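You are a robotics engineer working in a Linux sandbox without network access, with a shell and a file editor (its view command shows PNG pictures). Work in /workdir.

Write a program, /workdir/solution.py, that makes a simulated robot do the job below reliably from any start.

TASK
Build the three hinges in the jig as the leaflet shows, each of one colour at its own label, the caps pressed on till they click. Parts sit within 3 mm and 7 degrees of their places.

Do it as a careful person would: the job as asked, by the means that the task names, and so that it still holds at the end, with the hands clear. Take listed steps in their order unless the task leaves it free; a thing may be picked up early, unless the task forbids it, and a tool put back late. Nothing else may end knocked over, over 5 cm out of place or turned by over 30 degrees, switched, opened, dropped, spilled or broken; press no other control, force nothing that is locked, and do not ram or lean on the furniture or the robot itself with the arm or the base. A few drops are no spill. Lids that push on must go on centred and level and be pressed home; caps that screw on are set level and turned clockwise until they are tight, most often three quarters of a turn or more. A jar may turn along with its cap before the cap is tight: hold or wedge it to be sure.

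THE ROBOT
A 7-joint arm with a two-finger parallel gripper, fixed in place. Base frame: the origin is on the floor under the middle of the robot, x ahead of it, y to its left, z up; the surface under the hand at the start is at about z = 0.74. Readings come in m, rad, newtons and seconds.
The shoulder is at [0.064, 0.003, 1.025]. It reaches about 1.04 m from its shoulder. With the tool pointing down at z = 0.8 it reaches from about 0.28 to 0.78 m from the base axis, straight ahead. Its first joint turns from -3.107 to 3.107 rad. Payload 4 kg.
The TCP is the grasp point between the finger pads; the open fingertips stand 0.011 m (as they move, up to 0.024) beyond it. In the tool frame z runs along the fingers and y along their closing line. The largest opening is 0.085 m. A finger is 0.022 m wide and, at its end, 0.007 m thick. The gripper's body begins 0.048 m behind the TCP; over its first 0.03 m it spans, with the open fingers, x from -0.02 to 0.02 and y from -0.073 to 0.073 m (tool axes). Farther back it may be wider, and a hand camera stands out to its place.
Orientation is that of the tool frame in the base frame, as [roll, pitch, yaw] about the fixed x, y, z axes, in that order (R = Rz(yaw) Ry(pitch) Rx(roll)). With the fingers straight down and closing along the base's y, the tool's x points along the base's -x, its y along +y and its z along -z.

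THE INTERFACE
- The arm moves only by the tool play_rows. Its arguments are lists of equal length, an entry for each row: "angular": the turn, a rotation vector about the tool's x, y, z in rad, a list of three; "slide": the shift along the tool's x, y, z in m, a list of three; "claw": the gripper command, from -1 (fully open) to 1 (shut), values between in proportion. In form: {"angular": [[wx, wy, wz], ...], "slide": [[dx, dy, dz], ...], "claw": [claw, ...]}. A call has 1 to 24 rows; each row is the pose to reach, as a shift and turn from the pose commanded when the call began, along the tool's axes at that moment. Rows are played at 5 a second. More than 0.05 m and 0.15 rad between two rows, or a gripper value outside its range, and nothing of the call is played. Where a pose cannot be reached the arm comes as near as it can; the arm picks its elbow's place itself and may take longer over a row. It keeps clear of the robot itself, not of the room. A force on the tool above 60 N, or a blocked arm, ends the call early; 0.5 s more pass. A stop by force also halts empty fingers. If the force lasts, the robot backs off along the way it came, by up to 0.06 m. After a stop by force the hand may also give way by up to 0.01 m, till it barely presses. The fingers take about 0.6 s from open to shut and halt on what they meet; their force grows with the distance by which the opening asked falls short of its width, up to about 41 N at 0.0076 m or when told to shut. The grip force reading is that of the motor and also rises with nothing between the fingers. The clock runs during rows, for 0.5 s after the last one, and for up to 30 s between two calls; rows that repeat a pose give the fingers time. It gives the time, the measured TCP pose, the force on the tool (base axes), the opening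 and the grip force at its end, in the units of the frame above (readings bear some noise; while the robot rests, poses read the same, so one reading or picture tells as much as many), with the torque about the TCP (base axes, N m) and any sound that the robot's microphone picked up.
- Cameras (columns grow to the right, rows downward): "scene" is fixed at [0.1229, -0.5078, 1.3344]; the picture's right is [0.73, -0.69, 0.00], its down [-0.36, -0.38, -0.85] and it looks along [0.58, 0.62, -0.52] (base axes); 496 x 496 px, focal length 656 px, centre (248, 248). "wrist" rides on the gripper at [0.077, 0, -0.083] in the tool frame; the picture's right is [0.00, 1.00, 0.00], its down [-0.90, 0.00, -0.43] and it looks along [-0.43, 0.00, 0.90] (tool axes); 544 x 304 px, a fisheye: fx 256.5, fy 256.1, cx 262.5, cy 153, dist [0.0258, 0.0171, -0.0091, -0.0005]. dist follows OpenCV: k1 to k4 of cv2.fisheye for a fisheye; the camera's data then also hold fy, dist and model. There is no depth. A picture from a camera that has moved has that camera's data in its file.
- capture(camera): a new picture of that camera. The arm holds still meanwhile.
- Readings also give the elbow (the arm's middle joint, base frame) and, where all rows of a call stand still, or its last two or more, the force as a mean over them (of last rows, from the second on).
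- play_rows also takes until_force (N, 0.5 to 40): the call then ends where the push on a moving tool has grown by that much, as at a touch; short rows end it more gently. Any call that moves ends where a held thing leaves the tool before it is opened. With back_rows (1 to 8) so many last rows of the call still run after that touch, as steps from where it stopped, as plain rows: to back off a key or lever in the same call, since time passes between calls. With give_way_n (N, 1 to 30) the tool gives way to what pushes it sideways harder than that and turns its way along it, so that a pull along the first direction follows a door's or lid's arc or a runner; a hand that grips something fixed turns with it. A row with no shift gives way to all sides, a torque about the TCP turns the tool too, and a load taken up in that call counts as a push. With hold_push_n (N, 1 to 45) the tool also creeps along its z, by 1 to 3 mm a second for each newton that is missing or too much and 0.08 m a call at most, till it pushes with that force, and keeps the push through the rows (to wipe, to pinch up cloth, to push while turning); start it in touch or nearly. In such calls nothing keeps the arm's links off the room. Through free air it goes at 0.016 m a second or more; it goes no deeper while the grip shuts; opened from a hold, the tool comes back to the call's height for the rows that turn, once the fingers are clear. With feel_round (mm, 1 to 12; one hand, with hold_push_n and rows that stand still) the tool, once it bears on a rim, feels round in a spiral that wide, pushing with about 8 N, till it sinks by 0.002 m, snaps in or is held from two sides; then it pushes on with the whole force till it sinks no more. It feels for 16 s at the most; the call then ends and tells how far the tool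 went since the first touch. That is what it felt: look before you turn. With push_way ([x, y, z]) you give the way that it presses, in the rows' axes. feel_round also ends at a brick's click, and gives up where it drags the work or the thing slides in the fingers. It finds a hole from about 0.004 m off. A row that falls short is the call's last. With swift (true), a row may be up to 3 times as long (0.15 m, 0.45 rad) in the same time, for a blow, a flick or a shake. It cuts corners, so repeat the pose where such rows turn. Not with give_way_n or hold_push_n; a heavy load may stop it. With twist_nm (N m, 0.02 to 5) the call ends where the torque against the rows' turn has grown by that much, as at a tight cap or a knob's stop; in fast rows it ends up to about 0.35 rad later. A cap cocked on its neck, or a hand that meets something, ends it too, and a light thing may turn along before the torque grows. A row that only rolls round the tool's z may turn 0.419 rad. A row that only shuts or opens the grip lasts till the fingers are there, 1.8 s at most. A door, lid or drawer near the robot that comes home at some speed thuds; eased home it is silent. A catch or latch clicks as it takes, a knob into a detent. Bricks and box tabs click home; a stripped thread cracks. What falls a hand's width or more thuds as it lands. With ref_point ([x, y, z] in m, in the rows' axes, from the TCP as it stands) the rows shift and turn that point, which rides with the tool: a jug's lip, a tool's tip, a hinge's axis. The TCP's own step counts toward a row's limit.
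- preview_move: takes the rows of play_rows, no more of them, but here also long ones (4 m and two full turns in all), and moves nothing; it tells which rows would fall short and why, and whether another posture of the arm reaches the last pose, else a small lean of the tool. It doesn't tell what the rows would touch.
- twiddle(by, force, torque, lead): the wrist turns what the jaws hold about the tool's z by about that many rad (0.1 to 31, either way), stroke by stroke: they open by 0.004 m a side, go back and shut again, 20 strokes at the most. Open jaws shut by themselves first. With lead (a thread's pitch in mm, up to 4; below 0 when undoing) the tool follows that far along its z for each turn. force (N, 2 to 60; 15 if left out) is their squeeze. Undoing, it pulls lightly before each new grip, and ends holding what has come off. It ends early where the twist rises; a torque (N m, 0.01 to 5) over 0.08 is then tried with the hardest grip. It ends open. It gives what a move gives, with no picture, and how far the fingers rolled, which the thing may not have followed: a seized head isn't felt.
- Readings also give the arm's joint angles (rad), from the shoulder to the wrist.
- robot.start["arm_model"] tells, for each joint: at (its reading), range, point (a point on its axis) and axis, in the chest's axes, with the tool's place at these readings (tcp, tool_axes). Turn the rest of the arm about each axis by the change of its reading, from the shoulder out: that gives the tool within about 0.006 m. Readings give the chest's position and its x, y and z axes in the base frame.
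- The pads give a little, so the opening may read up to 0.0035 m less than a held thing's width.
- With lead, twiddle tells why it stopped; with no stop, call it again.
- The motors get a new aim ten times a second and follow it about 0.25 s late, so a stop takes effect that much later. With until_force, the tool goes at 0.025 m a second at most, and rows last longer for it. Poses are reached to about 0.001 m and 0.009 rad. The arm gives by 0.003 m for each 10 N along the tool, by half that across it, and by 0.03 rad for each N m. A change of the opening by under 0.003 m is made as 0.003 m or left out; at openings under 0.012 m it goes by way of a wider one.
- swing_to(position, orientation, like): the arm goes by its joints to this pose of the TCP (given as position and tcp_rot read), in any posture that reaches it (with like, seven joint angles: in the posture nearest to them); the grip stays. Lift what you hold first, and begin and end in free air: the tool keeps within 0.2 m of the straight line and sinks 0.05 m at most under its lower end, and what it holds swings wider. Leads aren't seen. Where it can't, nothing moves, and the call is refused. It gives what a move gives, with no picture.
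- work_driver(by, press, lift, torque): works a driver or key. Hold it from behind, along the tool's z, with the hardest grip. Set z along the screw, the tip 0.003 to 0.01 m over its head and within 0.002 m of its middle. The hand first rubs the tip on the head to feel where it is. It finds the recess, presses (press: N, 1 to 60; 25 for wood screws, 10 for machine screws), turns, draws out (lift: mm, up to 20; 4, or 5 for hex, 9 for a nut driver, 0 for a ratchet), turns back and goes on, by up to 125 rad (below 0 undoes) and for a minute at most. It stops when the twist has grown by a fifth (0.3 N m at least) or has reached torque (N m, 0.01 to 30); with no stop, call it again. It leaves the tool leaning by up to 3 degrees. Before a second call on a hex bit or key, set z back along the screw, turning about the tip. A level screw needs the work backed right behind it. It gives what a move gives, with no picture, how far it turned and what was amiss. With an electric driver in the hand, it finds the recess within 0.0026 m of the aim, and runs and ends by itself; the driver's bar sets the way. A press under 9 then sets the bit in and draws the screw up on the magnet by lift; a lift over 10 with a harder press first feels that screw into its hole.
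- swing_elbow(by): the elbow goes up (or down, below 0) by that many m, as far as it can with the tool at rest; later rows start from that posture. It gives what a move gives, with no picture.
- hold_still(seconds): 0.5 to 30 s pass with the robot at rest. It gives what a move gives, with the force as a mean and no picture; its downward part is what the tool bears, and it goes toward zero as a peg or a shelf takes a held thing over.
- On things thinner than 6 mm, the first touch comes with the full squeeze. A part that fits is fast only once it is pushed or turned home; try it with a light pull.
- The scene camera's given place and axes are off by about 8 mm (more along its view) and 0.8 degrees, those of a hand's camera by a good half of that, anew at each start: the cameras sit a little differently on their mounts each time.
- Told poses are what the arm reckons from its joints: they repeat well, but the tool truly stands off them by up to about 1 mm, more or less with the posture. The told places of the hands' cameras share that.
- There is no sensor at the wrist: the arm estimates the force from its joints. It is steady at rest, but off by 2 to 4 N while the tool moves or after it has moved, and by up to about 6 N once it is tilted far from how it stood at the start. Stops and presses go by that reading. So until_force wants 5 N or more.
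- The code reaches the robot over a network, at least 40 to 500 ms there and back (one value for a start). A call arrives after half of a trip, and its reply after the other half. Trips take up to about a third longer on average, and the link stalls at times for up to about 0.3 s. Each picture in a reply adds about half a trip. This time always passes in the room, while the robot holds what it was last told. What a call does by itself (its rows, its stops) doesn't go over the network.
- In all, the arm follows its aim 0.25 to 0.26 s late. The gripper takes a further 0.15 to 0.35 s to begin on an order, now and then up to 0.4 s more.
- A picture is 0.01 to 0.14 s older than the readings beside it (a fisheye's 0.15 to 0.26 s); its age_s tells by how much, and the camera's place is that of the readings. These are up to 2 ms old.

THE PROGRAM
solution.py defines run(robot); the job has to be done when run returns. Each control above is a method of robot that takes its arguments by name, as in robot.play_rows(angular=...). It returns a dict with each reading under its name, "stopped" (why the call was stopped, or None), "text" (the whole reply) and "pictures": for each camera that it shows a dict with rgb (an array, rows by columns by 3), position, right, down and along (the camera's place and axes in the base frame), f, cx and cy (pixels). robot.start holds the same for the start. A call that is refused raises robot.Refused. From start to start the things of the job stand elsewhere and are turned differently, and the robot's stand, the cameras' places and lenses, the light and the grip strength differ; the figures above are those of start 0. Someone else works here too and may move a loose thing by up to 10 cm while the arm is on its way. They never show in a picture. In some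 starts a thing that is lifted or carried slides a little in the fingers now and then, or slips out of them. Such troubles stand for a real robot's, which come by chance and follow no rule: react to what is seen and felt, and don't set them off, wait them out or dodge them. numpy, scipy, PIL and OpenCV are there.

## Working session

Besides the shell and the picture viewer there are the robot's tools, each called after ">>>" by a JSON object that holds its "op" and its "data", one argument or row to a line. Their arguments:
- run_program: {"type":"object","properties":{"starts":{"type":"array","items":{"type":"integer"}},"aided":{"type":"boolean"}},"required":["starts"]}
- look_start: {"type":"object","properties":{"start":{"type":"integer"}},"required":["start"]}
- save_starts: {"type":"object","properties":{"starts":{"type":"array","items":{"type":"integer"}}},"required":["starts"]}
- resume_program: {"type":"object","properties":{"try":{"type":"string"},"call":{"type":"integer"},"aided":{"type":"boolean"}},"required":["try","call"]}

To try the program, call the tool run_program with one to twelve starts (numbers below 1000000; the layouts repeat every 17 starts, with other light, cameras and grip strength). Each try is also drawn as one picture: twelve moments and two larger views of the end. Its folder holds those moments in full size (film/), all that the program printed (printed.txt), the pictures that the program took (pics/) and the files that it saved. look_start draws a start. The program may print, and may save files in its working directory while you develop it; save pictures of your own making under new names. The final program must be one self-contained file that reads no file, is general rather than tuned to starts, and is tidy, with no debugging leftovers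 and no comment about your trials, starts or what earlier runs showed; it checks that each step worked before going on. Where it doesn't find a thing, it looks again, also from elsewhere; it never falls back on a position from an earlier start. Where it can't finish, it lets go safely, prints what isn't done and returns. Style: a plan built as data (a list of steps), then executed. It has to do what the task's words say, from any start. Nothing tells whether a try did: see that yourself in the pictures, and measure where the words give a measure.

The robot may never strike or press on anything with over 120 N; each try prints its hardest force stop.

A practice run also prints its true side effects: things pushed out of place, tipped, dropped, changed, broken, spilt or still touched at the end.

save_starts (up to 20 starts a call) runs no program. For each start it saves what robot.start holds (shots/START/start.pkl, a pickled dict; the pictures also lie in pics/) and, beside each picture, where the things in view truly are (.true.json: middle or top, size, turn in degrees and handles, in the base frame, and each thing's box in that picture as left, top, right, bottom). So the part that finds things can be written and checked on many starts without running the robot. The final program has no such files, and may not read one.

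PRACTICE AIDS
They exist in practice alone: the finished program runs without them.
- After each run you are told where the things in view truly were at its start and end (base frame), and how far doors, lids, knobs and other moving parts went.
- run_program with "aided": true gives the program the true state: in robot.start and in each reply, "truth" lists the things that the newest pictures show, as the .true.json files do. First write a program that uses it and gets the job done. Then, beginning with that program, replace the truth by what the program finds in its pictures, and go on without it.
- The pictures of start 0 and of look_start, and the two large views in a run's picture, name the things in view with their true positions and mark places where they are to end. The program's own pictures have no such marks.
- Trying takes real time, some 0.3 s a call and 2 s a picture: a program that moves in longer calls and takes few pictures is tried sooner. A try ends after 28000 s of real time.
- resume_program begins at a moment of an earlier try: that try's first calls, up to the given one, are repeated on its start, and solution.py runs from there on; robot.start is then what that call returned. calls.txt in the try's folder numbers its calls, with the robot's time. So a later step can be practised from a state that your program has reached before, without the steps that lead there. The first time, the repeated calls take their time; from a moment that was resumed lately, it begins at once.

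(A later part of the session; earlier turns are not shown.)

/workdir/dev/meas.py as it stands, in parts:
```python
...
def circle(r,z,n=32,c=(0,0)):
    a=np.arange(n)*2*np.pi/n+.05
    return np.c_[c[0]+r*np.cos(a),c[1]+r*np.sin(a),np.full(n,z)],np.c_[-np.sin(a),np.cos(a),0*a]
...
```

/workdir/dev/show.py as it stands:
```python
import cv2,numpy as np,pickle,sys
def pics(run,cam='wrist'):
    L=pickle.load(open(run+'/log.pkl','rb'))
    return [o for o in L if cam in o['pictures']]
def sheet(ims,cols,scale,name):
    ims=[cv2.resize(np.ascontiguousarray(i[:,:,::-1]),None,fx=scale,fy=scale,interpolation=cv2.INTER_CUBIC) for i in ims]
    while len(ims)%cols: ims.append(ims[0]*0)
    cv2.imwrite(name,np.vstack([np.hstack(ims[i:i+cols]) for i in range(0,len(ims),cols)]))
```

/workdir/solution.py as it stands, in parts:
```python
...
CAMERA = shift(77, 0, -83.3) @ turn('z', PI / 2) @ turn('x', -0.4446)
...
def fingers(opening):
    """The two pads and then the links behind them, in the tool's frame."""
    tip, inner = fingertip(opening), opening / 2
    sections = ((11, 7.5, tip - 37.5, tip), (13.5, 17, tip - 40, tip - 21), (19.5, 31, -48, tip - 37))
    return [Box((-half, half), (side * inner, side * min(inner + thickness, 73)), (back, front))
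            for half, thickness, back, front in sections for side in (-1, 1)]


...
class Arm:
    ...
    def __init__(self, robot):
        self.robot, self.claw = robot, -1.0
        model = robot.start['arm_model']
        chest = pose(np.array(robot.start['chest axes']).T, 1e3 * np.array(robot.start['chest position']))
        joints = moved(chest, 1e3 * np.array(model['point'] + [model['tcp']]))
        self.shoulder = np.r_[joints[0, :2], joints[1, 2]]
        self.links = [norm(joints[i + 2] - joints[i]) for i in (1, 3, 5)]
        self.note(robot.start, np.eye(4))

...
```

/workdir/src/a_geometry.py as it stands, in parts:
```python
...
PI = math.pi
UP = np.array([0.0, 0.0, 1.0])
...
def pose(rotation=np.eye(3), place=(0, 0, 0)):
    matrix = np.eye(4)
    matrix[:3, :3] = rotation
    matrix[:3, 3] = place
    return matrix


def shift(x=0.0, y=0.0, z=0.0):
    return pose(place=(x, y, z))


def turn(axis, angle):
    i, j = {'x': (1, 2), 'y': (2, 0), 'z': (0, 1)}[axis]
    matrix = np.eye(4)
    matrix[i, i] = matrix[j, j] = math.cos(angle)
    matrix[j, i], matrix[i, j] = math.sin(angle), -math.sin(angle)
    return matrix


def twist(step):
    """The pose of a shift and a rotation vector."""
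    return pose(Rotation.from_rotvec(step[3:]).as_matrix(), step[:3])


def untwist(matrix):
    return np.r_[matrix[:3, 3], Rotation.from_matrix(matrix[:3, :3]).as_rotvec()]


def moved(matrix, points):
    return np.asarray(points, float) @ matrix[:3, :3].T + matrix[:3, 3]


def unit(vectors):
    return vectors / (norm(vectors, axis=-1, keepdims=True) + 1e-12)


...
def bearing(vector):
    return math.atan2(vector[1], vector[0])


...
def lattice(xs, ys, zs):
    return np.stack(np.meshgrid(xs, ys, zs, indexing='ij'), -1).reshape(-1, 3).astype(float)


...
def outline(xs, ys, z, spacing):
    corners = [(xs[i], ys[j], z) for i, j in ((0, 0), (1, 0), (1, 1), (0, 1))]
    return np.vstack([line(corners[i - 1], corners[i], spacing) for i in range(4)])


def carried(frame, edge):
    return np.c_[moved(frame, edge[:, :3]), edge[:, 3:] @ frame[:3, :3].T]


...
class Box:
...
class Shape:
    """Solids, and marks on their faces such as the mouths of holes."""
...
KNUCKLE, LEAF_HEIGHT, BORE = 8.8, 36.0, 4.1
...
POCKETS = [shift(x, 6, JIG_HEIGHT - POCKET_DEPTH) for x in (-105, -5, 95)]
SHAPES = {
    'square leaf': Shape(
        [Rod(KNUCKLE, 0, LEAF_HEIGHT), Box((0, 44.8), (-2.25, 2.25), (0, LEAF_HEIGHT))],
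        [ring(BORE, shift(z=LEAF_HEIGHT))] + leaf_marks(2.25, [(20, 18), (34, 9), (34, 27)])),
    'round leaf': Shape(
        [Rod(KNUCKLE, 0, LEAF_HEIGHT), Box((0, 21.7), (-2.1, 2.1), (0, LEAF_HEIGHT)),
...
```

```bash
cd /workdir && cat > src/d_vision.py <<'E'


# ---------------------------------------------------------------- pictures

FAINT = 4.0     # grey levels per pixel of an edge that is only just told from grain


def sample(image, pixels, mode=cv2.INTER_LINEAR):
    """The image's values at an array of (column, row) places."""
    places = pixels.astype(np.float32).reshape(len(pixels), -1, 2)
    return cv2.remap(image, places, None, mode).reshape(*pixels.shape[:-1], -1)


def edge_field(image):
    """The direction across the edges, doubled, with a length near 1 on clear ones."""
    across, down = (cv2.Sobel(image, cv2.CV_32F, *order, scale=1 / 8) for order in ((1, 0), (0, 1)))
    aa, dd, ad = (across ** 2).sum(2), (down ** 2).sum(2), (across * down).sum(2)
    around = 0.5 * (aa + dd + cv2.GaussianBlur(aa + dd, (0, 0), 1.5))
    return np.dstack([aa - dd, 2 * ad]) / (around + FAINT ** 2)[..., None]


def doubled(normals):
    x, y = normals.T
    return np.c_[x * x - y * y, 2 * x * y]


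class Thing:
    """Something on the bench. A part in its holder is seen together with it."""

    def __init__(self, kind, where, holder=False, shape=None):
        self.kind, self.pose, self.holder, self.own_shape = kind, where, holder, shape or SHAPES[kind]
        self.colour, self.placed = None, False

    @property
    def shape(self):
        return IN_HOLDER[self.kind] if self.holder else self.own_shape

    @property
    def middle(self):
        return moved(self.pose, self.shape.middle)

    def points(self):
        return moved(self.pose, self.shape.skin)

    def distance(self, points):
        return self.shape.distance(moved(inv(self.pose), points))

    def hides(self, points, eye, swell=-0.06):
        inverse = inv(self.pose)
        return self.shape.hides(moved(inverse, points), moved(inverse, eye), swell)


class View:
    """A picture, with the places of the camera and the hand that go with it."""

    def __init__(self, picture, mount=np.eye(4), opening=None, doubt=1.0):
        self.picture, self.doubt = picture, doubt
        self.image = cv2.GaussianBlur(picture['rgb'].astype(np.float32), (0, 0), 0.6)
        self.field = edge_field(self.image)
        axes = np.array([picture[name] for name in ('right', 'down', 'along')]).T
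        told = pose(Rotation.from_matrix(axes).as_matrix(), 1e3 * np.array(picture['position']))
        self.tool, self.camera = told @ inv(CAMERA), told @ mount
        self.hand = opening is not None and Thing('hand', self.tool, shape=Shape(fingers(opening), spacing=20))

    @property
    def eye(self):
        return self.camera[:3, 3]

    def pixels(self, points):
        lens = self.picture
        x, y, z = ((points - self.eye) @ self.camera[:3, :3]).T
        off_axis = np.hypot(x, y) + 1e-9
        angle = np.minimum(np.arctan2(off_axis, z), 1.3)
        spread_out = angle * np.polyval([*lens['dist'][::-1], 1], angle ** 2) if 'dist' in lens else np.tan(angle)
        scale = spread_out / off_axis
        return np.c_[lens['cx'] + lens['f'] * scale * x, lens['cy'] + lens.get('fy', lens['f']) * scale * y]

    def sees(self, points):
        pixels = self.pixels(points)
        seen = ((pixels > 4) & (pixels < np.array(self.image.shape[1::-1]) - 5)).all(1)
        if self.hand:
            seen &= unit(points - self.eye) @ self.camera[:3, 2] > 0.6
            seen[seen] = ~self.hand.hides(points[seen], self.eye, self.doubt)
        return seen

    def trace(self, thing, scenery):
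        """The thing's visible edges: points, pixels, normals, and pixels across per mm of shift."""
        edges = carried(thing.pose, thing.shape.edges(moved(inv(thing.pose), self.eye)))
        edges = edges[self.sees(edges[:, :3])]
        sight = unit(thing.middle - self.eye)
        for other in scenery:
            aside = norm(np.cross(other.middle - self.eye, sight))
            if other is not thing and aside < other.shape.radius + thing.shape.radius:
                edges = edges[~other.hides(edges[:, :3], self.eye)]
        points = edges[:, :3]
        pixels = self.pixels(points)
        slopes = np.stack([self.pixels(points + 0.1 * axis) - pixels for axis in np.eye(3)], -1) / 0.1
        along = np.einsum('nij,nj->ni', slopes, edges[:, 3:])
        normals = unit(along)[:, ::-1] * (-1, 1)
        clear = norm(along, axis=1) > 0.25 * norm(slopes, axis=(1, 2))
        return points[clear], pixels[clear], normals[clear], np.einsum('ni,nij->nj', normals, slopes)[clear]

    def nearest_edges(self, pixels, normals, span):
        """How far along each normal the likeliest edge lies, and how clear it is (0..1)."""
        steps = np.arange(-span - 1, span + 1.01, 0.5)
        places = pixels[:, None] + normals[:, None] * steps[:, None]
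        sideways = normals[:, None, ::-1] * (-1, 1)
        profile = sum(sample(self.image, places + k * sideways, cv2.INTER_CUBIC) for k in (-0.8, 0, 0.8)) / 3
        slope = norm(profile[:, 2:] - profile[:, :-2], axis=2)
        before, here, after, steps = slope[:, :-2], slope[:, 1:-1], slope[:, 2:], steps[2:-2]
        appeal = ((here > before) & (here >= after)) * np.sqrt(here) * np.exp(-(steps / span) ** 2)
        best = np.arange(len(pixels)), appeal.argmax(1)
        before, here, after, found = before[best], here[best], after[best], appeal[best] > 0
        offsets = steps[best[1]] + found * 0.25 * (before - after) / np.minimum(before - 2 * here + after, -1e-6)
        return offsets, found * here ** 2 / (here ** 2 + (1.5 * FAINT) ** 2)

    def agreement(self, pixels, normals):
        """How well the picture shows edges with these normals at these pixels (-1..1)."""
        return np.clip((sample(self.field, pixels) * doubled(normals).reshape(len(pixels), *[1] * (pixels.ndim - 2), 2)).sum(-1), -1, 1)


# ---------------------------------------------------------------- fitting
# How far a fit may go: shifts along, then turns about, the axes of a frame.

RESTING = (6, 6, 0.01, 1e-4, 1e-4, 0.2)
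LEVEL = (6, 6, 6, 1e-4, 1e-4, 0.2)
FREE = (6, 6, 6, 0.3, 0.3, 0.3)
MOUNT_PLAY = (5, 5, 5, 0.01, 0.01, 0.01)


def levers(points, slopes, frame):
    """Pixels across the edges for each shift and turn of the points in a frame."""
    return np.c_[slopes @ frame[:3, :3], np.cross(points - frame[:3, 3], slopes) @ frame[:3, :3]]


def fit(things, views, scenery, freedom, spans=(3, 2, 1.5, 1.5), frame=None, calibrate=False):
    """Moves the things, and when calibrating the camera on its mount, till the edges match.

    Returns the change of the mount.
    """
    frames = [shift(*thing.middle) if frame is None else frame for thing in things]
    starts, cameras = [thing.pose for thing in things], [view.camera for view in views]
    stiffness = np.r_[np.tile(freedom, len(things)), MOUNT_PLAY if calibrate else [1e-9] * 6] ** -2.0
    state = np.zeros(len(stiffness))
    for span in spans:
        system, pull = np.diag(stiffness), -stiffness * state
        for (i, thing), view in itertools.product(enumerate(things), views):
            points, pixels, normals, slopes = view.trace(thing, scenery)
            if len(points) < 8:
                continue
            offsets, clearness = view.nearest_edges(pixels, normals, span)
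            weights = 3 * clearness / (1 + (offsets / (0.45 * span)) ** 2) ** 2
            weights[points[:, 2] < thing.points()[:, 2].min() + 1] *= 0.2    # shadows blur the foot
            rows = np.c_[levers(points, slopes, frames[i]), -levers(points, slopes, view.camera)]
            index = np.r_[6 * i:6 * i + 6, -6:0]
            system[np.ix_(index, index)] += rows.T @ (rows * weights[:, None])
            pull[index] += rows.T @ (weights * offsets)
        state += np.linalg.solve(system, pull)
        for i, thing in enumerate(things):
            thing.pose = frames[i] @ twist(state[6 * i:6 * i + 6]) @ inv(frames[i]) @ starts[i]
        for view, camera in zip(views, cameras):
            view.camera = camera @ twist(state[-6:])
    return twist(state[-6:])


def align(thing, views, scenery, ranges, frame=None):
    """Tries a grid of shifts and turns, one range for each of the six, and keeps the best."""
    frame = shift(*thing.middle) if frame is None else frame
    steps = [np.linspace(-size, size, 2 * math.ceil(size / grain) + 1)
             for size, grain in zip(ranges, [0.8] * 3 + [0.04] * 3)]
    trials = np.array(list(itertools.product(*steps)))
    scores = -0.02 * ((trials / np.maximum(ranges, 1e-9)) ** 2).sum(1)
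    for view in views:
        points, pixels, normals, slopes = view.trace(thing, scenery)
        if len(points) >= 8:
            across = levers(points, slopes, frame) @ trials.T
            scores += view.agreement(pixels[:, None] + normals[:, None] * across[..., None], normals).mean(0)
    thing.pose = frame @ twist(trials[scores.argmax()]) @ inv(frame) @ thing.pose


def evidence(thing, views, scenery):
    """The share of the thing's edges that the pictures bear out, and their length in a picture."""
    marks = []
    for view in views:
        points, pixels, normals, _ = view.trace(thing, scenery)
        if len(points) >= 8:
            offsets, clearness = view.nearest_edges(pixels, normals, 1.5)
            marks.append(view.agreement(pixels, normals) * (clearness > 0) * np.exp(-(offsets / 1.1) ** 2))
    if not marks:
        return 0.0, 0.0
    return np.concatenate(marks).mean(), thing.shape.spacing * np.mean([len(m) for m in marks])


# ---------------------------------------------------------------- searching

class Chart:
    """The pictures redrawn from straight above, over a rectangle of the bench."""

    def __init__(self, views, frame, half_length, half_width, spacing=1.3):
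        self.views, self.frame, self.spacing = views, pose(frame[:3, :3], frame[:3, 3] * (1, 1, 0)), spacing
        xs, ys = np.arange(-half_length, half_length, spacing), np.arange(-half_width, half_width, spacing)
        self.places = moved(self.frame, lattice(xs, ys, [0])).reshape(len(xs), len(ys), 3).swapaxes(0, 1)
        self.fields = {}

    def blend(self, height, transform=np.asarray):
        """A mean of the pictures at this height that favours those from above, and where there is one."""
        coarse = cv2.resize(self.places, None, fx=1 / 6, fy=1 / 6, interpolation=cv2.INTER_AREA) + height * UP
        points, total, weights = coarse.reshape(-1, 3), 0, 1e-9
        for view in self.views:
            weight = view.sees(points) * np.maximum(unit(view.eye - points)[:, 2], 0) ** 12
            if weight.any():
                pixels = view.pixels(self.places.reshape(-1, 3) + height * UP).reshape(*self.places.shape[:2], 2)
                weight = cv2.resize(weight.reshape(coarse.shape[:2]), pixels.shape[1::-1])[..., None]
                total, weights = total + weight * transform(sample(view.image, pixels)), weights + weight
        return (total / weights).astype(np.float32), weights[..., 0] > 1e-7

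    def patch(self, height, test):
        """The largest patch whose colours pass the test: its pose, length and width, or None."""
        colours, seen = self.blend(height)
        mask = ndimage.binary_opening(seen & test(*colours.transpose(2, 0, 1)), iterations=2)
        labels, count = ndimage.label(ndimage.binary_closing(mask, iterations=2))
        if not count:
            return None
        places = self.places[labels == np.bincount(labels[labels > 0]).argmax()]
        (x, y), (length, width), degrees = cv2.minAreaRect(places[:, :2].astype(np.float32))
        yaw = math.radians(degrees) + (PI / 2 if length < width else 0)
        return shift(x, y, height) @ turn('z', yaw), max(length, width), min(length, width)

    def matches(self, shape, rest, floor, level, turns):
        """Poses at which the shape's outline, level mm above the floor, shows, with their scores."""
        height = 4 * round((floor + level) / 4)
        if height not in self.fields:
            self.fields[height] = cv2.GaussianBlur(self.blend(height, edge_field)[0], (0, 0), 0.6)
        middle = moved(rest, shape.middle) * (1, 1, 0)
        rest = shift(*-middle) @ rest
        edges = carried(rest, shape.edges(moved(inv(rest), 280 * UP)))
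        edges = edges[(abs(edges[:, 2] - level) < 5.5) & (abs(edges[:, 5]) < 0.6)]
        reach = math.ceil(norm(edges[:, :2], axis=1).max() / self.spacing) + 1
        field = cv2.copyMakeBorder(self.fields[height], *[reach] * 4, cv2.BORDER_CONSTANT)
        best, yaws = np.zeros((2, *self.places.shape[:2]))
        for yaw in np.linspace(0, 2 * PI, turns, endpoint=False):
            edge = carried(turn('z', yaw), edges)
            columns, rows = np.round(edge[:, :2] / self.spacing).astype(int).T + reach
            template = np.zeros((2 * reach + 1, 2 * reach + 1, 2), np.float32)
            np.add.at(template, (rows, columns), -doubled(unit(edge[:, 3:5])) / len(edge))
            score = cv2.matchTemplate(field, template, cv2.TM_CCORR)
            yaws[score > best], best = yaw, np.maximum(score, best)
        peaks = (best == ndimage.maximum_filter(best, 11)) & (best > 0.2)
        return [(best[i, j], shift(*self.places[i, j] + floor * UP) @ pose(self.frame[:3, :3]) @ turn('z', yaws[i, j]) @ rest)
                for i, j in np.argwhere(peaks)]
E
cat >> src/a_geometry.py <<'E'
IN_HOLDER = {kind: SHAPES[kind] + SHAPES[kind + ' holder'] for kind in ('pin', 'washer', 'cap')}

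# The ways in which parts rest: the pose on a floor at z = 0, the height of the
# outline that shows from above, and in how many directions it is looked for.
Rest = namedtuple('Rest', 'kind pose level turns holder')
ON_ITS_SIDE = turn('x', PI / 2)
RESTS = [
    Rest('square leaf', shift(), 36, 48, False),
    Rest('round leaf', shift(), 36, 48, False),
    Rest('square leaf', shift(z=KNUCKLE) @ turn('y', 0.147) @ ON_ITS_SIDE, 7, 48, False),
    Rest('round leaf', shift(z=KNUCKLE) @ turn('y', 0.169) @ ON_ITS_SIDE, 7, 48, False),
    Rest('pin', shift(z=1), 16, 1, True),
    Rest('pin', shift(z=3.9) @ ON_ITS_SIDE, 4, 48, False),
    Rest('washer', shift(z=9), 14, 1, True),
    Rest('washer', shift(), 5, 1, False),
    Rest('cap', shift(z=1), 15, 1, True),
    Rest('cap', shift(z=8.75) @ ON_ITS_SIDE, 8, 24, False),
    Rest('cap holder', shift(z=1), 8, 1, False),
]
E
cat > dev/build.sh <<'E'
#!/bin/bash
cd /workdir; cat src/*.py > dev/main.py; cat dev/main.py "$@" > solution.py
E
chmod +x dev/build.sh; dev/build.sh
cat > dev/util.py <<'E'
import sys,pickle,json,time,glob
sys.path.insert(0,'/workdir/dev')
from main import *
import main
from show import sheet
np.set_printoptions(suppress=True,precision=2,linewidth=170)
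def truth(k):
    T={}
    for c in ('scene','wrist'):
        for t in json.load(open('/workdir/shots/%d/pics/000_%s.true.json'%(k%17,c)))['things']:
            if 'centre' in t: T[(t['name'],tuple(t['centre']))]=t
    return list(T.values())
def draw(view,things,scenery=(),sc=3,col=(255,0,0)):
    im=cv2.resize(view.picture['rgb'],None,fx=sc,fy=sc,interpolation=cv2.INTER_CUBIC).copy()
    for t in things:
        P,uv,n,_=view.trace(t,scenery)
        for p in uv: cv2.circle(im,tuple(np.round((p+.5)*sc-.5).astype(int)),1 if sc>3 else 0,col,-1)
    return im
def crop(view,things,at,r=40,sc=5,scenery=()):
    im=draw(view,things,scenery,sc);c=(view.pixels(np.array([at]))[0]*sc).astype(int)
    im=cv2.copyMakeBorder(im,*[r*sc]*4,cv2.BORDER_CONSTANT)
    c=np.clip(c,0,np.array(im.shape[1::-1])-2*r*sc)
    return im[c[1]:c[1]+2*r*sc,c[0]:c[0]+2*r*sc]
E
cat > dev/v1.py <<'E'
from util import *
for k in map(int,sys.argv[1:]):
    t0=time.time()
    D=pickle.load(open('runs/010_start%d/log.pkl'%k,'rb'))
    V=[View(o['pic'],opening=o['opening'],doubt=6) for o in D['log']];S=V[:10];C=V[10:]
    blue=lambda r,g,b:(b>1.5*r+5)&(b>1.25*g)
    B,L,W=Chart([View(D['scene'])],shift(400,0),700,1100,4).patch(750,blue)
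    B,L,W=Chart(S,B,500,300,2).patch(750,blue)
    J,l,w=Chart(S,B,L/2+20,W/2+20,2).patch(772,lambda r,g,b:(g>1.3*r+5)&(g>1.1*b))
    best=[]
    for a in (0,PI):
        j=Thing('jig',J@shift(z=-22)@turn('z',a));align(j,S,[],(5,5,0,0,0,0));fit([j],S,[],LEVEL,(4,3,2,1.5));best.append((evidence(j,S,[])[0],j))
    jig=max(best,key=lambda b:b[0])[1]
    e0=[round(b[0],2) for b in best]
    M=np.eye(4)
    for i,v in enumerate(C):
        v.camera=v.camera@M
    done=list(S)
    for v in C:
        M=M@fit([jig],done+[v],[],LEVEL,(9,7,5,4,3),calibrate=True) if 0 else M
    M=fit([jig]+[],S[2:3]+S[7:8]+C,[],LEVEL,(14,12,10,8,7,6,5,4,3,2,2,1.5,1.5),calibrate=True)
    for v in S: v.camera=v.tool@CAMERA@M
    tj=[t for t in truth(k) if 'jig' in t['name']][0]
    print(k,'board',B[:2,3],round(L),round(W),'jig',e0,jig.pose[:3,3]-np.array(tj['centre'])*1e3+[0,0,11],'mount',untwist(M)*[1,1,1,1e3,1e3,1e3],np.array([evidence(jig,[v],[])[0] for v in C]),round(time.time()-t0,1))
E
python3 dev/v1.py 17 21 22 23 24 25 26 28 29 30 31 33
```

```text
17 board [662. 134.] 760 280 jig [np.float64(0.24), np.float64(0.33)] [0.31 0.46 0.18] mount [ 2.23  1.01  9.3   0.11  4.96 -3.6 ] [0.91 0.85 0.92 0.77 0.8 ] 1.2
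21 board [ 380.26 -550.6 ] 759 282 jig [np.float64(0.22), np.float64(0.32)] [-0.26  1.11  0.34] mount [-0.8  -2.76  3.59 -1.21  0.25 -6.03] [0.86 0.79 0.93 0.79 0.81] 1.1
22 board [549.04 454.37] 758 278 jig [np.float64(0.55), np.float64(0.34)] [-0.5   1.15 -0.43] mount [ 3.54 -1.39 -1.69 -1.92 -3.63  3.79] [0.93 0.74 0.94 0.72 0.75] 1.3
23 board [607.  29.] 758 278 jig [np.float64(0.35), np.float64(0.61)] [-0.8   0.41  0.16] mount [-0.43 -1.88  3.98  3.44 -6.35 -1.91] [0.91 0.78 0.91 0.79 0.86] 1.0
24 board [662.4   29.24] 756 277 jig [np.float64(0.26), np.float64(0.37)] [-0.59  0.31  0.11] mount [ -1.62   0.93  -3.08  -7.83   2.31 -10.77] [0.73 0.76 0.75 0.76 0.76] 1.1
25 board [665.61  84.28] 756 278 jig [np.float64(0.42), np.float64(0.67)] [-0.19 -0.35  0.24] mount [ 4.99  6.35  0.11  2.97 -2.07  1.22] [0.92 0.89 0.92 0.88 0.88] 1.0
26 board [610. 237.] 754 276 jig [np.float64(0.27), np.float64(0.42)] [ 0.2  -0.2   0.88] mount [ 2.94  2.67 -8.09  2.95 10.33  5.37] [0.88 0.77 0.87 0.76 0.75] 1.0
28 board [661. -16.] 756 278 jig [np.float64(0.23), np.float64(0.36)] [-0.55 -1.21  0.14] mount [ 5.17  1.31 -5.85 -8.64  0.05 11.14] [0.9  0.84 0.93 0.82 0.86] 1.0
29 board [714.  34.] 760 280 jig [np.float64(0.55), np.float64(0.34)] [-0.33  0.54  0.24] mount [ 2.    1.85  1.52 -9.14  6.92 -8.86] [0.78 0.76 0.81 0.68 0.63] 1.0
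30 board [660.11 -69.05] 759 279 jig [np.float64(0.48), np.float64(0.78)] [ 0.23 -1.22  0.38] mount [ 1.86 -0.12  0.21 -0.69 -1.53 -1.64] [0.91 0.74 0.81 0.85 0.89] 1.0
31 board [658. -19.] 758 280 jig [np.float64(0.43), np.float64(0.69)] [0.72 0.09 0.21] mount [-0.37 -2.42  2.82  0.1   5.29  3.1 ] [0.82 0.74 0.42 0.7  0.79] 1.0
33 board [611.  30.] 756 278 jig [np.float64(0.38), np.float64(0.65)] [-0.58  0.3   0.61] mount [ -0.69  -0.98  -1.83 -10.05  -1.15  -0.71] [0.89 0.76 0.78 0.73 0.77] 1.0
```

```bash
cd /workdir && cat > dev/v2.py <<'E'
from util import *
def prep(k):
    D=pickle.load(open('runs/010_start%d/log.pkl'%k,'rb'))
    V=[View(o['pic'],opening=o['opening'],doubt=6) for o in D['log']];S=V[:10];C=V[10:]
    blue=lambda r,g,b:(b>1.5*r+5)&(b>1.25*g)
    B,L,W=Chart([View(D['scene'])],shift(400,0),700,1100,4).patch(750,blue)
    B,L,W=Chart(S,B,500,300,2).patch(750,blue)
    J,l,w=Chart(S,B,L/2+20,W/2+20,2).patch(772,lambda r,g,b:(g>1.3*r+5)&(g>1.1*b))
    best=[];U=S[2:3]+S[7:8]+C
    for a in (0,PI):
        for v in V: v.camera=v.tool@CAMERA
        j=Thing('jig',J@shift(z=-22)@turn('z',a))
        M=fit([j],U,[],LEVEL,(14,12,10,8,7,6,5,4,3,2,2,1.5,1.5),calibrate=True)
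        best.append((evidence(j,U,[])[0],j,M))
    e,jig,M=max(best,key=lambda b:b[0])
    for v in V: v.camera=v.tool@CAMERA@M;v.doubt=2
    B,L,W=Chart(S,B,500,300,2).patch(750,blue)
    board=Thing('board',B@shift(z=-10),shape=Shape([Box((-L/2,L/2),(-W/2,W/2),(0,10))],spacing=5))
    print(k,[round(float(b[0]),2) for b in best],untwist(M)*[1,1,1,1e3,1e3,1e3],np.array([evidence(jig,[v],[])[0] for v in C]),L,W)
    return V,S,C,jig,board
if __name__=='__main__':
  for k in map(int,sys.argv[1:]):
    V,S,C,jig,board=prep(k);t0=time.time()
    L,W=board.shape.bounds.high[:2];z0=jig.pose[2,3]
    ch=Chart(S,board.pose,L+70,W+90)
    H=[]
    for r in RESTS:
        for fl in (z0,z0-10):
            if r.holder and fl<z0: continue
            ms=[]
            for s,T in ch.matches(Thing(r.kind,T:=None,r.holder).shape,r.pose,fl,r.level,r.turns):
                t=Thing(r.kind,T,r.holder);m=t.middle;m[2]=z0-5
                d=board.distance(m[None])[0]
                m[2]=z0+11
                if (d<15 if fl==z0 else d>-4.9) and jig.distance(m[None])[0]>3: ms.append((s,t))
            ms.sort(key=lambda m:-m[0])
            for s,t in ms[:7]:
                vs=sorted(V,key=lambda v:norm(v.eye-t.middle)-300*v.sees(t.middle[None])[0])[:4]
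                fit([t],vs,[jig],RESTING)
                e,l=evidence(t,vs,[jig]);H.append((t,r,fl,s,e,l))
    pickle.dump(H,open('tmp/H%d.pkl'%k,'wb'))
    print('time',time.time()-t0)
    for tt in truth(k):
        if 'jig' in tt['name']: continue
        c=np.array(tt['centre'])*1e3
        near=sorted([h for h in H if norm(h[0].middle[:2]-c[:2])<22],key=lambda h:-(h[4]-.25)*h[5])
        print(tt['name'],tt['tilt'],' | '.join('%s%d%s d%.1f s%.2f e%.2f l%d'%(h[0].kind[:6],RESTS.index(h[1]) if 0 else [x is h[1] for x in RESTS].index(True),'T' if h[2]<z0 else '',norm(h[0].middle[:2]-c[:2]),h[3],h[4],h[5]) for h in near[:3]))
    cs=np.array([t['centre'] for t in truth(k)])*1e3
    far=sorted([h for h in H if norm(h[0].middle[:2]-cs[:,:2],axis=1).min()>22],key=lambda h:-h[4])
    print('false',[(h[0].kind,h[0].middle.round(),round(float(h[3]),2),round(float(h[4]),2),int(h[5])) for h in far[:4]])
E
python3 dev/v2.py 31 21
```

```text
31 [0.42, 0.72] [-0.38 -2.43  2.83  0.05  5.34  3.1 ] [0.8  0.74 0.41 0.7  0.78] 757.9998779296875 277.99993896484375
time 18.6140398979187
square hinge leaf 0 square0 d1.4 s0.94 e0.45 l330 | round 1 d3.8 s0.98 e0.42 l255 | square0T d1.5 s0.79 e0.29 l340
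hinge pin 0 pin4 d1.2 s0.71 e0.59 l215 | cap8 d1.1 s0.77 e0.42 l108 | washer6 d0.8 s0.66 e0.34 l153
bearing washer 0 washer6 d0.8 s0.88 e0.61 l144 | cap8 d1.0 s1.03 e0.36 l97 | cap9 d1.9 s0.55 e0.28 l100
round hinge leaf 0 round 1 d0.2 s0.88 e0.45 l269 | square0 d2.9 s0.69 e0.34 l333 | round 1T d1.8 s0.77 e0.23 l282
square hinge leaf 0 square0 d0.9 s0.92 e0.65 l287 | round 1 d3.3 s0.95 e0.57 l238 | square0T d1.2 s0.88 e0.37 l283
hinge pin 0 cap8 d0.9 s0.73 e0.38 l108
bearing washer 0 washer6 d0.7 s0.87 e0.60 l149 | cap8 d0.8 s1.03 e0.43 l99 | cap ho10 d1.0 s0.80 e0.30 l118
round hinge leaf 0 round 1 d0.9 s0.88 e0.59 l296 | square0 d2.8 s0.75 e0.42 l325 | round 1T d2.1 s0.64 e0.23 l264
square hinge leaf 0 square0 d0.7 s0.67 e0.56 l293 | round 1 d3.2 s0.69 e0.49 l231
hinge pin 0 
bearing washer 0 washer6 d0.4 s0.85 e0.60 l143 | cap8 d0.6 s1.01 e0.51 l97 | cap ho10 d0.9 s0.75 e0.32 l114
round hinge leaf 0 round 1 d0.9 s0.72 e0.64 l229 | square0 d1.8 s0.57 e0.50 l269 | round 1T d0.9 s0.56 e0.34 l241
hinge cap 0 pin4 d1.1 s0.71 e0.07 l213
hinge cap 94 cap9T d4.6 s0.57 e0.25 l97 | cap9 d0.6 s0.72 e0.22 l98 | round 3 d14.3 s0.33 e0.10 l255
hinge cap 0 cap8 d0.2 s0.87 e0.66 l107 | cap ho10 d0.6 s0.62 e0.38 l106 | washer7 d2.8 s0.60 e0.31 l106
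false [('cap holder', array([ 591., -222.,  754.]), 0.99, 0.65, 111), ('washer', array([ 591., -222.,  753.]), 1.0, 0.48, 110), ('cap', array([ 591., -221.,  762.]), 0.83, 0.46, 96), ('round leaf', array([536., 285., 768.]), 0.6, 0.46, 224)]
21 [0.49, 0.83] [-0.8  -2.76  3.59 -1.21  0.25 -5.99] [0.85 0.79 0.94 0.8  0.81] 756.0 280.00006103515625
time 19.415279626846313
square hinge leaf 0 square0 d0.8 s0.96 e0.50 l294 | round 1 d1.7 s0.98 e0.43 l230 | square0 d18.4 s0.51 e0.25 l319
hinge pin 0 pin4 d1.3 s0.70 e0.50 l215 | cap8 d1.8 s0.69 e0.31 l107 | washer7T d4.4 s0.38 e0.24 l117
bearing washer 0 washer6 d1.0 s0.83 e0.66 l148 | cap8 d1.2 s1.05 e0.44 l99 | cap ho10 d0.6 s0.70 e0.32 l117
round hinge leaf 90 round 3T d1.1 s0.82 e0.48 l278 | square2T d2.5 s0.48 e0.32 l351 | cap9T d16.0 s0.66 e0.19 l89
square hinge leaf 0 square0 d1.0 s0.92 e0.63 l352 | round 1 d3.6 s0.97 e0.56 l268 | square0T d3.0 s0.57 e0.25 l296
hinge pin 0 pin4 d0.9 s0.67 e0.62 l214 | cap8 d1.1 s0.71 e0.38 l105 | washer6 d1.9 s0.56 e0.31 l151
bearing washer 0 washer6 d1.2 s0.87 e0.65 l149 | cap8 d1.1 s1.06 e0.41 l100 | cap ho10 d1.2 s0.74 e0.28 l117
round hinge leaf 0 round 1 d1.1 s0.97 e0.73 l274 | square0 d2.1 s0.77 e0.49 l345 | round 1T d2.3 s0.65 e0.27 l274
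square hinge leaf 0 square0 d1.0 s0.73 e0.65 l246 | round 1 d2.7 s0.77 e0.53 l208 | square0T d0.2 s0.66 e0.28 l306
hinge pin 0 
bearing washer 0 washer6 d1.1 s0.86 e0.68 l146 | cap8 d0.9 s1.05 e0.48 l96 | cap ho10 d0.6 s0.70 e0.30 l114
round hinge leaf 0 round 1 d1.6 s0.71 e0.48 l246 | square0 d3.7 s0.58 e0.39 l316 | round 1T d1.8 s0.49 e0.22 l224
hinge cap 0 washer7T d5.6 s0.43 e0.25 l94 | cap ho10T d5.1 s0.42 e0.22 l108 | pin4 d0.1 s0.73 e0.15 l214
hinge cap 94 cap9 d1.1 s0.71 e0.40 l84 | cap9T d4.2 s0.54 e0.19 l87
hinge cap 0 cap8 d1.2 s0.78 e0.74 l91 | pin4 d1.1 s0.75 e0.34 l152 | cap ho10 d1.1 s0.55 e0.37 l112
false [('cap holder', array([ 190., -644.,  754.]), 0.95, 0.65, 119), ('pin', array([ 587., -595.,  744.]), 0.81, 0.48, 147), ('pin', array([ 573., -608.,  744.]), 0.78, 0.44, 154), ('pin', array([ 509., -669.,  744.]), 0.82, 0.43, 153)]
```

```bash
cd /workdir && cat > dev/v3.py <<'E'
from v2 import *
k=int(sys.argv[1])
V,S,C,jig,board=prep(k);H=pickle.load(open('tmp/H%d.pkl'%k,'rb'))
ims=[]
for tt in truth(k):
    if 'jig' in tt['name']: continue
    c=np.array(tt['centre'])*1e3
    near=sorted([h for h in H if norm(h[0].middle[:2]-c[:2])<22],key=lambda h:-(h[4]-.25)*h[5])
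    if not near or ('leaf' not in tt['name'] and tt['name'] in [i[0] for i in ims]): continue
    t=near[0][0]
    vs=sorted(V,key=lambda v:norm(v.eye-t.middle)-300*v.sees(t.middle[None])[0])[:4]
    for v in (vs[0],vs[3]) if 'leaf' in tt['name'] else vs: ims.append((tt['name'],crop(v,[t],t.middle,*((42,7) if 0 else (36,4)))))
sheet([i[1] for i in ims],6,1,'tmp/a.png')
sheet([draw(C[2],[jig],sc=2)],1,1,'tmp/b.png')
E
python3 dev/v3.py 31
```

```text
31 [0.42, 0.72] [-0.38 -2.43  2.83  0.05  5.34  3.1 ] [0.8  0.74 0.41 0.7  0.78] 757.9998779296875 277.99993896484375
```

View /workdir/tmp/a.png

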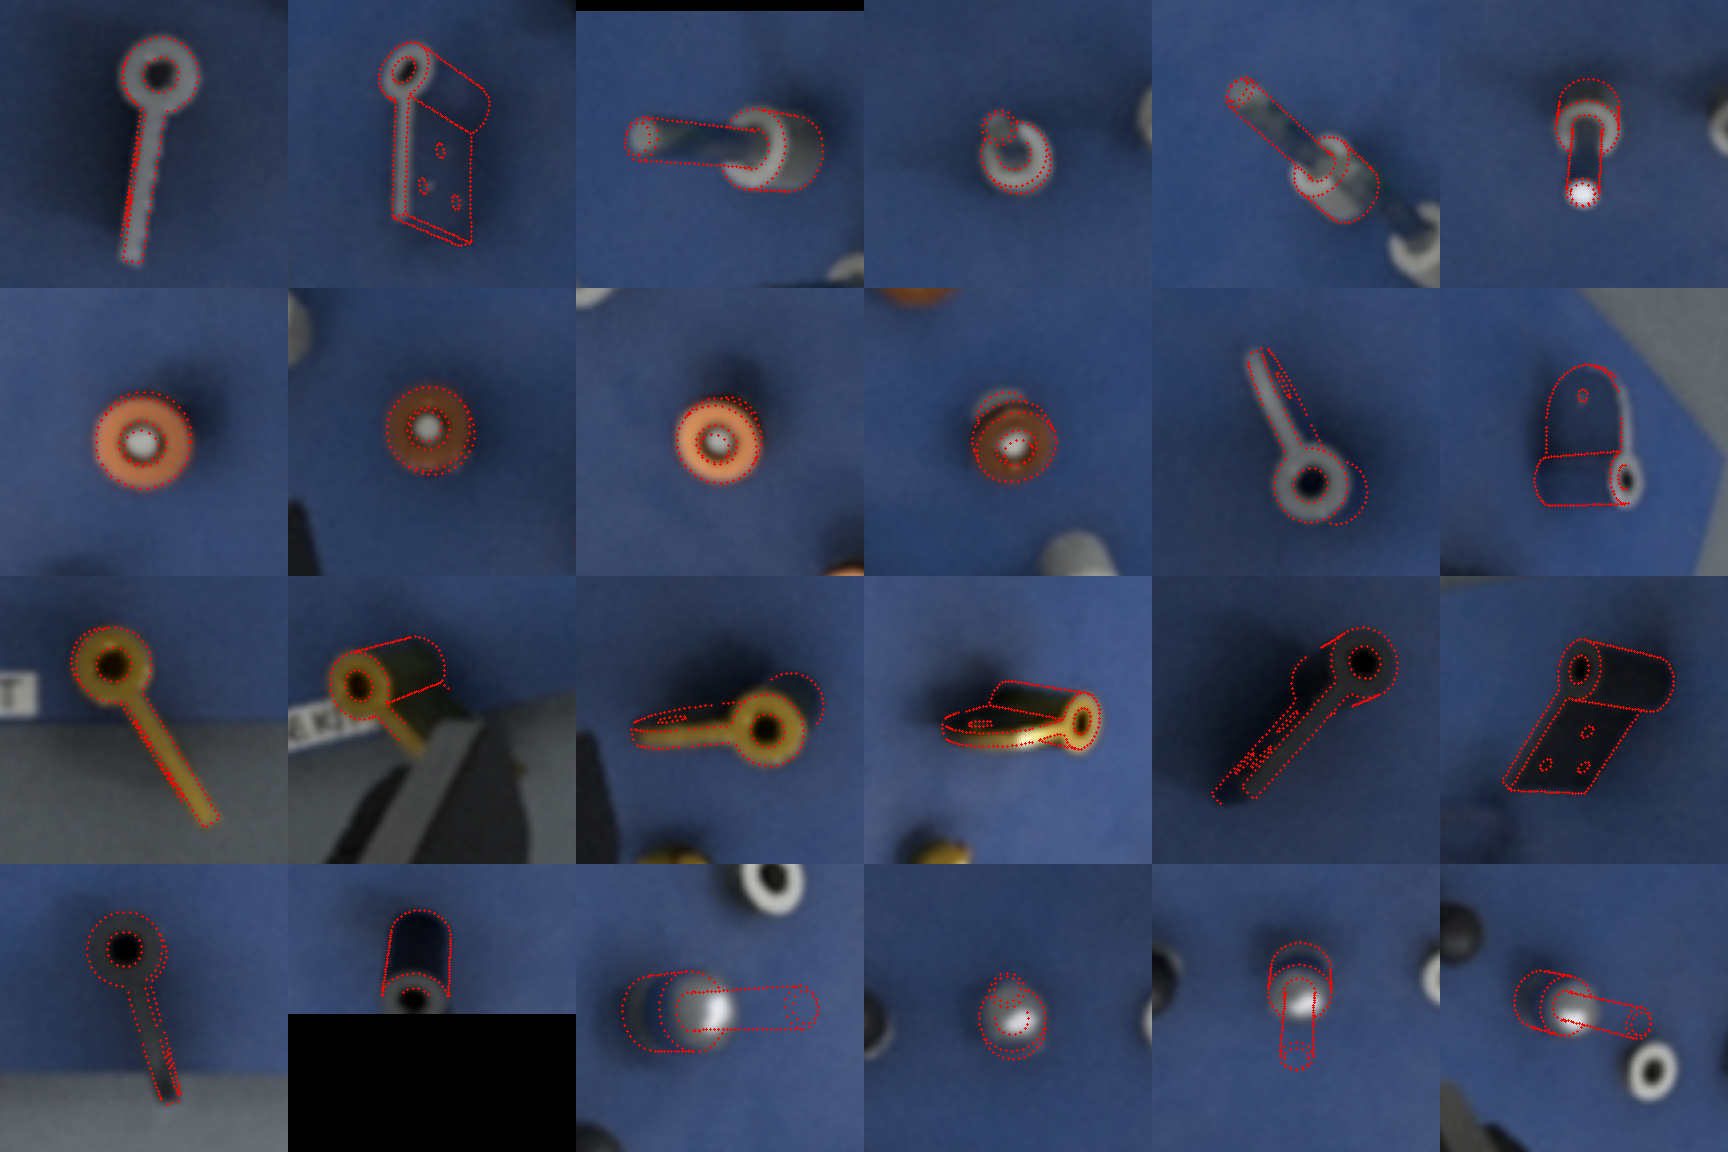

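View /workdir/tmp/b.png

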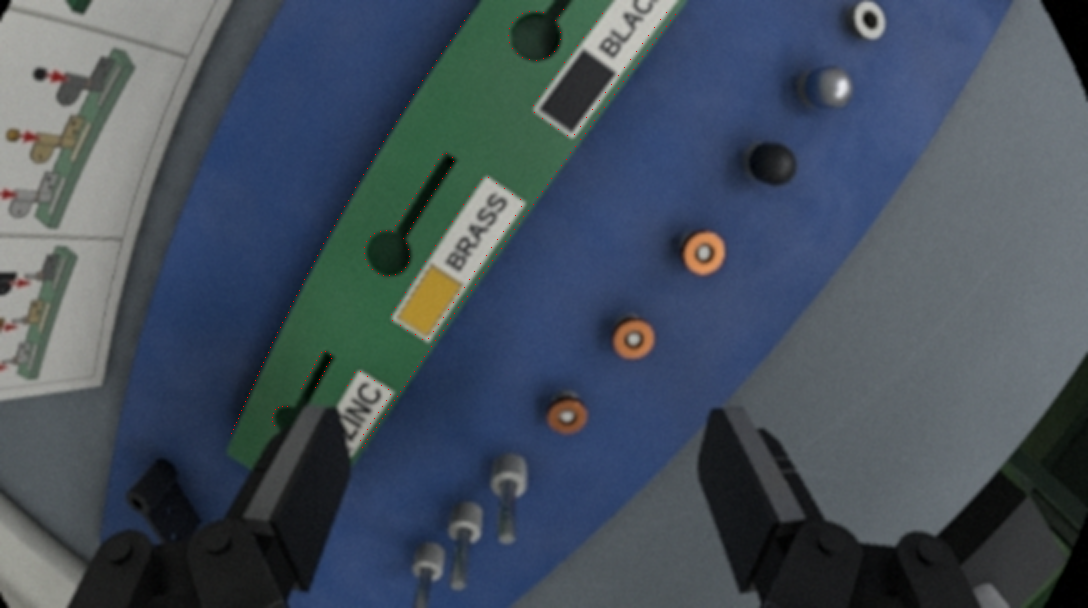

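```bash
cd /workdir && python3 - <<'E'
s=open('src/d_vision.py').read()
a=s.index('def align(');b=s.index('def evidence(')
s=s[:a]+'''def align(thing, views, scenery, ranges, frame=None):
    """Tries a grid of shifts and turns, one range for each of the six, and keeps the best."""
    frame = shift(*thing.middle) if frame is None else frame
    steps = [np.linspace(-size, size, 2 * math.ceil(size / grain) + 1)
             for size, grain in zip(ranges, [0.9] * 3 + [0.045] * 3)]
    trials = np.array(list(itertools.product(*steps)))
    scores = -0.04 * ((trials / np.maximum(ranges, 1e-9)) ** 2).sum(1)
    for view in views:
        points, pixels, normals, slopes = view.trace(thing, scenery)
        if len(points) >= 8:
            across = trials @ levers(points, slopes, frame).T
            scores += view.agreement(pixels + normals * across[..., None], normals).mean(1)
    thing.pose = frame @ twist(trials[scores.argmax()]) @ inv(frame) @ thing.pose


'''+s[b:]
s=s.replace("doubled(normals).reshape(len(pixels), *[1] * (pixels.ndim - 2), 2))","doubled(normals))")
s=s.replace('''        return 0.0, 0.0
    return np.concatenate(marks).mean(), thing.shape.spacing * np.mean([len(m) for m in marks])
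''','''        return Evidence(0.0, 0.0)
    share = np.concatenate(marks).mean()
    return Evidence(share, (share - 0.22) * thing.shape.spacing * np.mean([len(m) for m in marks]))


def best_views(point, views, count):
    """The nearest views that show the point."""
    return sorted((view for view in views if view.sees(point[None])[0]), key=lambda view: norm(view.eye - point))[:count]


def paint(points, views, scenery=()):
    """The typical red, green and blue of the points."""
    colours = [np.zeros((1, 3))]
    for view in views:
        seen = points[view.sees(points)]
        for thing in scenery:
            seen = seen[~thing.hides(seen, view.eye)]
        if len(seen):
            colours.append(sample(view.image, view.pixels(seen)))
    return np.median(np.vstack(colours), 0) + 1


def upper_side(thing):
    """Points on the thing as it is seen from above, away from its outline."""
    radius = thing.shape.radius
    xs = np.arange(-radius, radius, 1.0)
    starts = thing.middle + lattice(xs, xs, [100])
    local, down = moved(inv(thing.pose), starts), np.tile(-thing.pose[2, :3], (len(starts), 1))
    spans = [solid.span(local, down, 0) for solid in thing.own_shape.solids]
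    depth = np.min([np.where(leave > enter, enter, np.inf) for enter, leave in spans], 0)
    inside = ndimage.binary_erosion(np.isfinite(depth).reshape(len(xs), -1), iterations=2).ravel()
    return starts[inside] - np.outer(depth[inside], UP)
''')
s=s.replace('''"""The share of the thing's edges that the pictures bear out, and their length in a picture."""''','''"""The share of the thing's edges that the pictures bear out, and its weight in mm of edge."""''')
s=s.replace("MOUNT_PLAY = (5, 5, 5, 0.01, 0.01, 0.01)\n","MOUNT_PLAY = (5, 5, 5, 0.01, 0.01, 0.01)\nEvidence = namedtuple('Evidence', 'share weight')\n")
a=s.index('    def patch(');b=s.index('    def matches(')
s=s[:a]+'''    def largest(self, mask):
        """The places that make up the largest patch of the mask."""
        labels, _ = ndimage.label(ndimage.binary_closing(ndimage.binary_opening(mask, iterations=2), iterations=2))
        return self.places[(labels > 0) & (labels == np.bincount(labels[labels > 0], minlength=1).argmax())]

    def rectangle(self, height, test):
        """The pose, length and width of the largest patch whose colours pass the test."""
        colours, seen = self.blend(height)
        places = self.largest(seen & test(*colours.transpose(2, 0, 1)))
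        if not len(places):
            return shift(), 0, 0
        (x, y), (length, width), degrees = cv2.minAreaRect(places[:, :2].astype(np.float32))
        yaw = math.radians(degrees) + (PI / 2 if length < width else 0)
        return shift(x, y, height) @ turn('z', yaw), max(length, width), min(length, width)

'''+s[b:]
open('src/d_vision.py','w').write(s)
E
dev/build.sh; sed -i 's/\.patch(/.rectangle(/g' dev/v2.py; cat > dev/v4.py <<'E'
from v2 import *
def one(k):
    V,S,C,jig,board=prep(k);t0=time.time()
    if board.pose[:3,1]@(board.pose[:3,3]-[60,0,0])*1<0: board.pose=board.pose@turn('z',PI)
    L,W=board.shape.bounds.high[:2];z0=jig.pose[2,3]
    ch=Chart(S,board.pose,L+150,W+150,3);col,seen=ch.blend(z0-10)
    x,y,_=moved(inv(board.pose),ch.places).transpose(2,0,1)
    off=seen&((abs(x)>L+8)|(abs(y)>W+8))
    tab=np.median(col[off&(abs(y)<W+50)&(abs(x)<L+50)],0)
    rel=np.log(col+1)-np.log(tab+1)
    bright=off&(rel[...,0]>.27)
    P=moved(inv(board.pose),ch.largest(bright&(y>W)&(y<W+110)&(abs(x)<L)))
    c=[P[(P[:,1]+s*P[:,0]).argmin()] for s in (.12,-.12)]
    lf=Thing('leaflet',board.pose@shift(*((c[0]+c[1])/2)[:2])@turn('z',bearing(c[1]-c[0]))@turn('x',-.47))
    fit([lf],S[5:],[],(6,6,.01,.03,1e-4,.05),(6,4,3,2,1.5))
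    print('  leaflet',c,untwist(inv(board.pose)@lf.pose),evidence(lf,S[5:],[]).share)
    clut=ndimage.binary_opening(off&((rel[...,0]>.27)|(np.ptp(rel,axis=2)>.3)),iterations=2)
    im=col.copy();im[clut]=im[clut]*.5+[120,0,0]
    ch=Chart(S,board.pose,L+70,W+90)
    H=[]
    for ri,r in enumerate(RESTS):
        for fl in (z0,z0-10):
            if r.holder and fl<z0: continue
            ms=[]
            for s,T in ch.matches(Thing(r.kind,None,r.holder).shape,r.pose,fl,r.level,r.turns):
                t=Thing(r.kind,T,r.holder);m=t.middle;m[2]=z0-5
                d=board.distance(m[None])[0]
                m[2]=z0+11;q=moved(inv(lf.pose),m)
                if s>.35 and (d<15 if fl==z0 else d>-4.9) and jig.distance(m[None])[0]>3 and not(abs(q[0])<205 and q[1]>-12): ms.append((s,t))
            ms.sort(key=lambda m:-m[0])
            for s,t in ms[:18]:
                vs=best_views(t.middle,V,4)
                fit([t],vs,[jig],RESTING)
                H.append((t,ri,fl<z0,s,evidence(t,vs,[jig]),paint(upper_side(t),vs)))
    sw=[paint(moved(jig.pose@p,lattice(np.arange(-18,0,2),np.arange(-29,-18,2),[12])),best_views(moved(jig.pose@p,(0,0,0)),V,4)) for p in POCKETS]
    pickle.dump((H,tab,sw,paint(moved(board.pose,lattice(np.arange(-300,300,20),[-110,-100,100],[10])),S)),open('tmp/H%d.pkl'%k,'wb'))
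    print('  time',time.time()-t0,len(H))
    return im.astype(np.uint8)[::-1][:190,:345]
if __name__=='__main__':
    ims=[one(int(k)) for k in sys.argv[2:]]
    sheet(ims,3,1.5,'tmp/%s.png'%sys.argv[1])
E
export OMP_NUM_THREADS=1; python3 dev/v4.py a 17 21 22 23 24 25 > tmp/o1 & python3 dev/v4.py b 26 28 29 30 31 33 > tmp/o2; wait; cat tmp/o1 tmp/o2 | grep -v '^[0-9]'; python3 -c "
import cv2,numpy as np
cv2.imwrite('tmp/a.png',np.vstack([cv2.imread('tmp/a.png'),cv2.imread('tmp/b.png')]))"
```

```text
  leaflet [array([-153.,  165., -740.]), array([ 192.,  168., -740.])] [ 18.79 165.35  -0.    -0.47  -0.     0.02] 0.5302607079813995
  time 23.123181343078613 269
  leaflet [array([-255.,  181., -740.]), array([ 144.,  169., -740.])] [-55.51 171.38   1.34  -0.49   0.02  -0.01] 0.7400305370412358
  time 23.268401861190796 246
  leaflet [array([-193.4 ,  175.35, -740.  ]), array([ 202.6 ,  166.35, -740.  ])] [  7.27 168.92   0.41  -0.48   0.    -0.03] 0.41423158997100135
  time 22.9808509349823 272
  leaflet [array([-180.,  168., -740.]), array([ 219.,  177., -740.])] [ 17.73 170.38  -0.01  -0.47   0.     0.02] 0.7331902361457131
  time 23.122671127319336 266
  leaflet [array([-150.,  174., -740.]), array([ 243.,  177., -740.])] [ 48.32 172.57   0.05  -0.47  -0.03  -0.01] 0.7241753799762416
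  time 23.146326065063477 273
  leaflet [array([-126.53,  172.7 , -740.  ]), array([ 242.47,  175.7 , -740.  ])] [ 56.84 171.47  -0.    -0.47   0.     0.01] 0.6762219439311976
  time 22.16790795326233 244
  leaflet [array([-181.,  168., -740.]), array([ 218.,  162., -740.])] [ 17.87 162.81   0.01  -0.47   0.01  -0.01] 0.7860686924615651
  time 24.81986689567566 287
  leaflet [array([-196.,  167., -740.]), array([ 203.,  167., -740.])] [  1.91 164.89   0.01  -0.47   0.01   0.01] 0.7737037150078516
  time 21.34817337989807 227
  leaflet [array([-191.,  170., -740.]), array([ 208.,  179., -740.])] [  8.   171.58  -0.01  -0.47   0.     0.03] 0.5402382711221582
  time 22.297719955444336 257
  leaflet [array([-208.,  164., -740.]), array([ 191.,  176., -740.])] [ -9.37 166.16  -0.    -0.47  -0.01   0.04] 0.7356386430944716
  time 23.659139156341553 293
  leaflet [array([-181.,  167., -740.]), array([ 215.,  176., -740.])] [ 16.96 168.42  -0.01  -0.47   0.     0.03] 0.7447225687977083
  time 22.206374883651733 247
  leaflet [array([-204.,  173., -740.]), array([ 198.,  179., -740.])] [ -3.73 173.83  -0.01  -0.47   0.     0.02] 0.8263969769987625
  time 23.44320821762085 278
```

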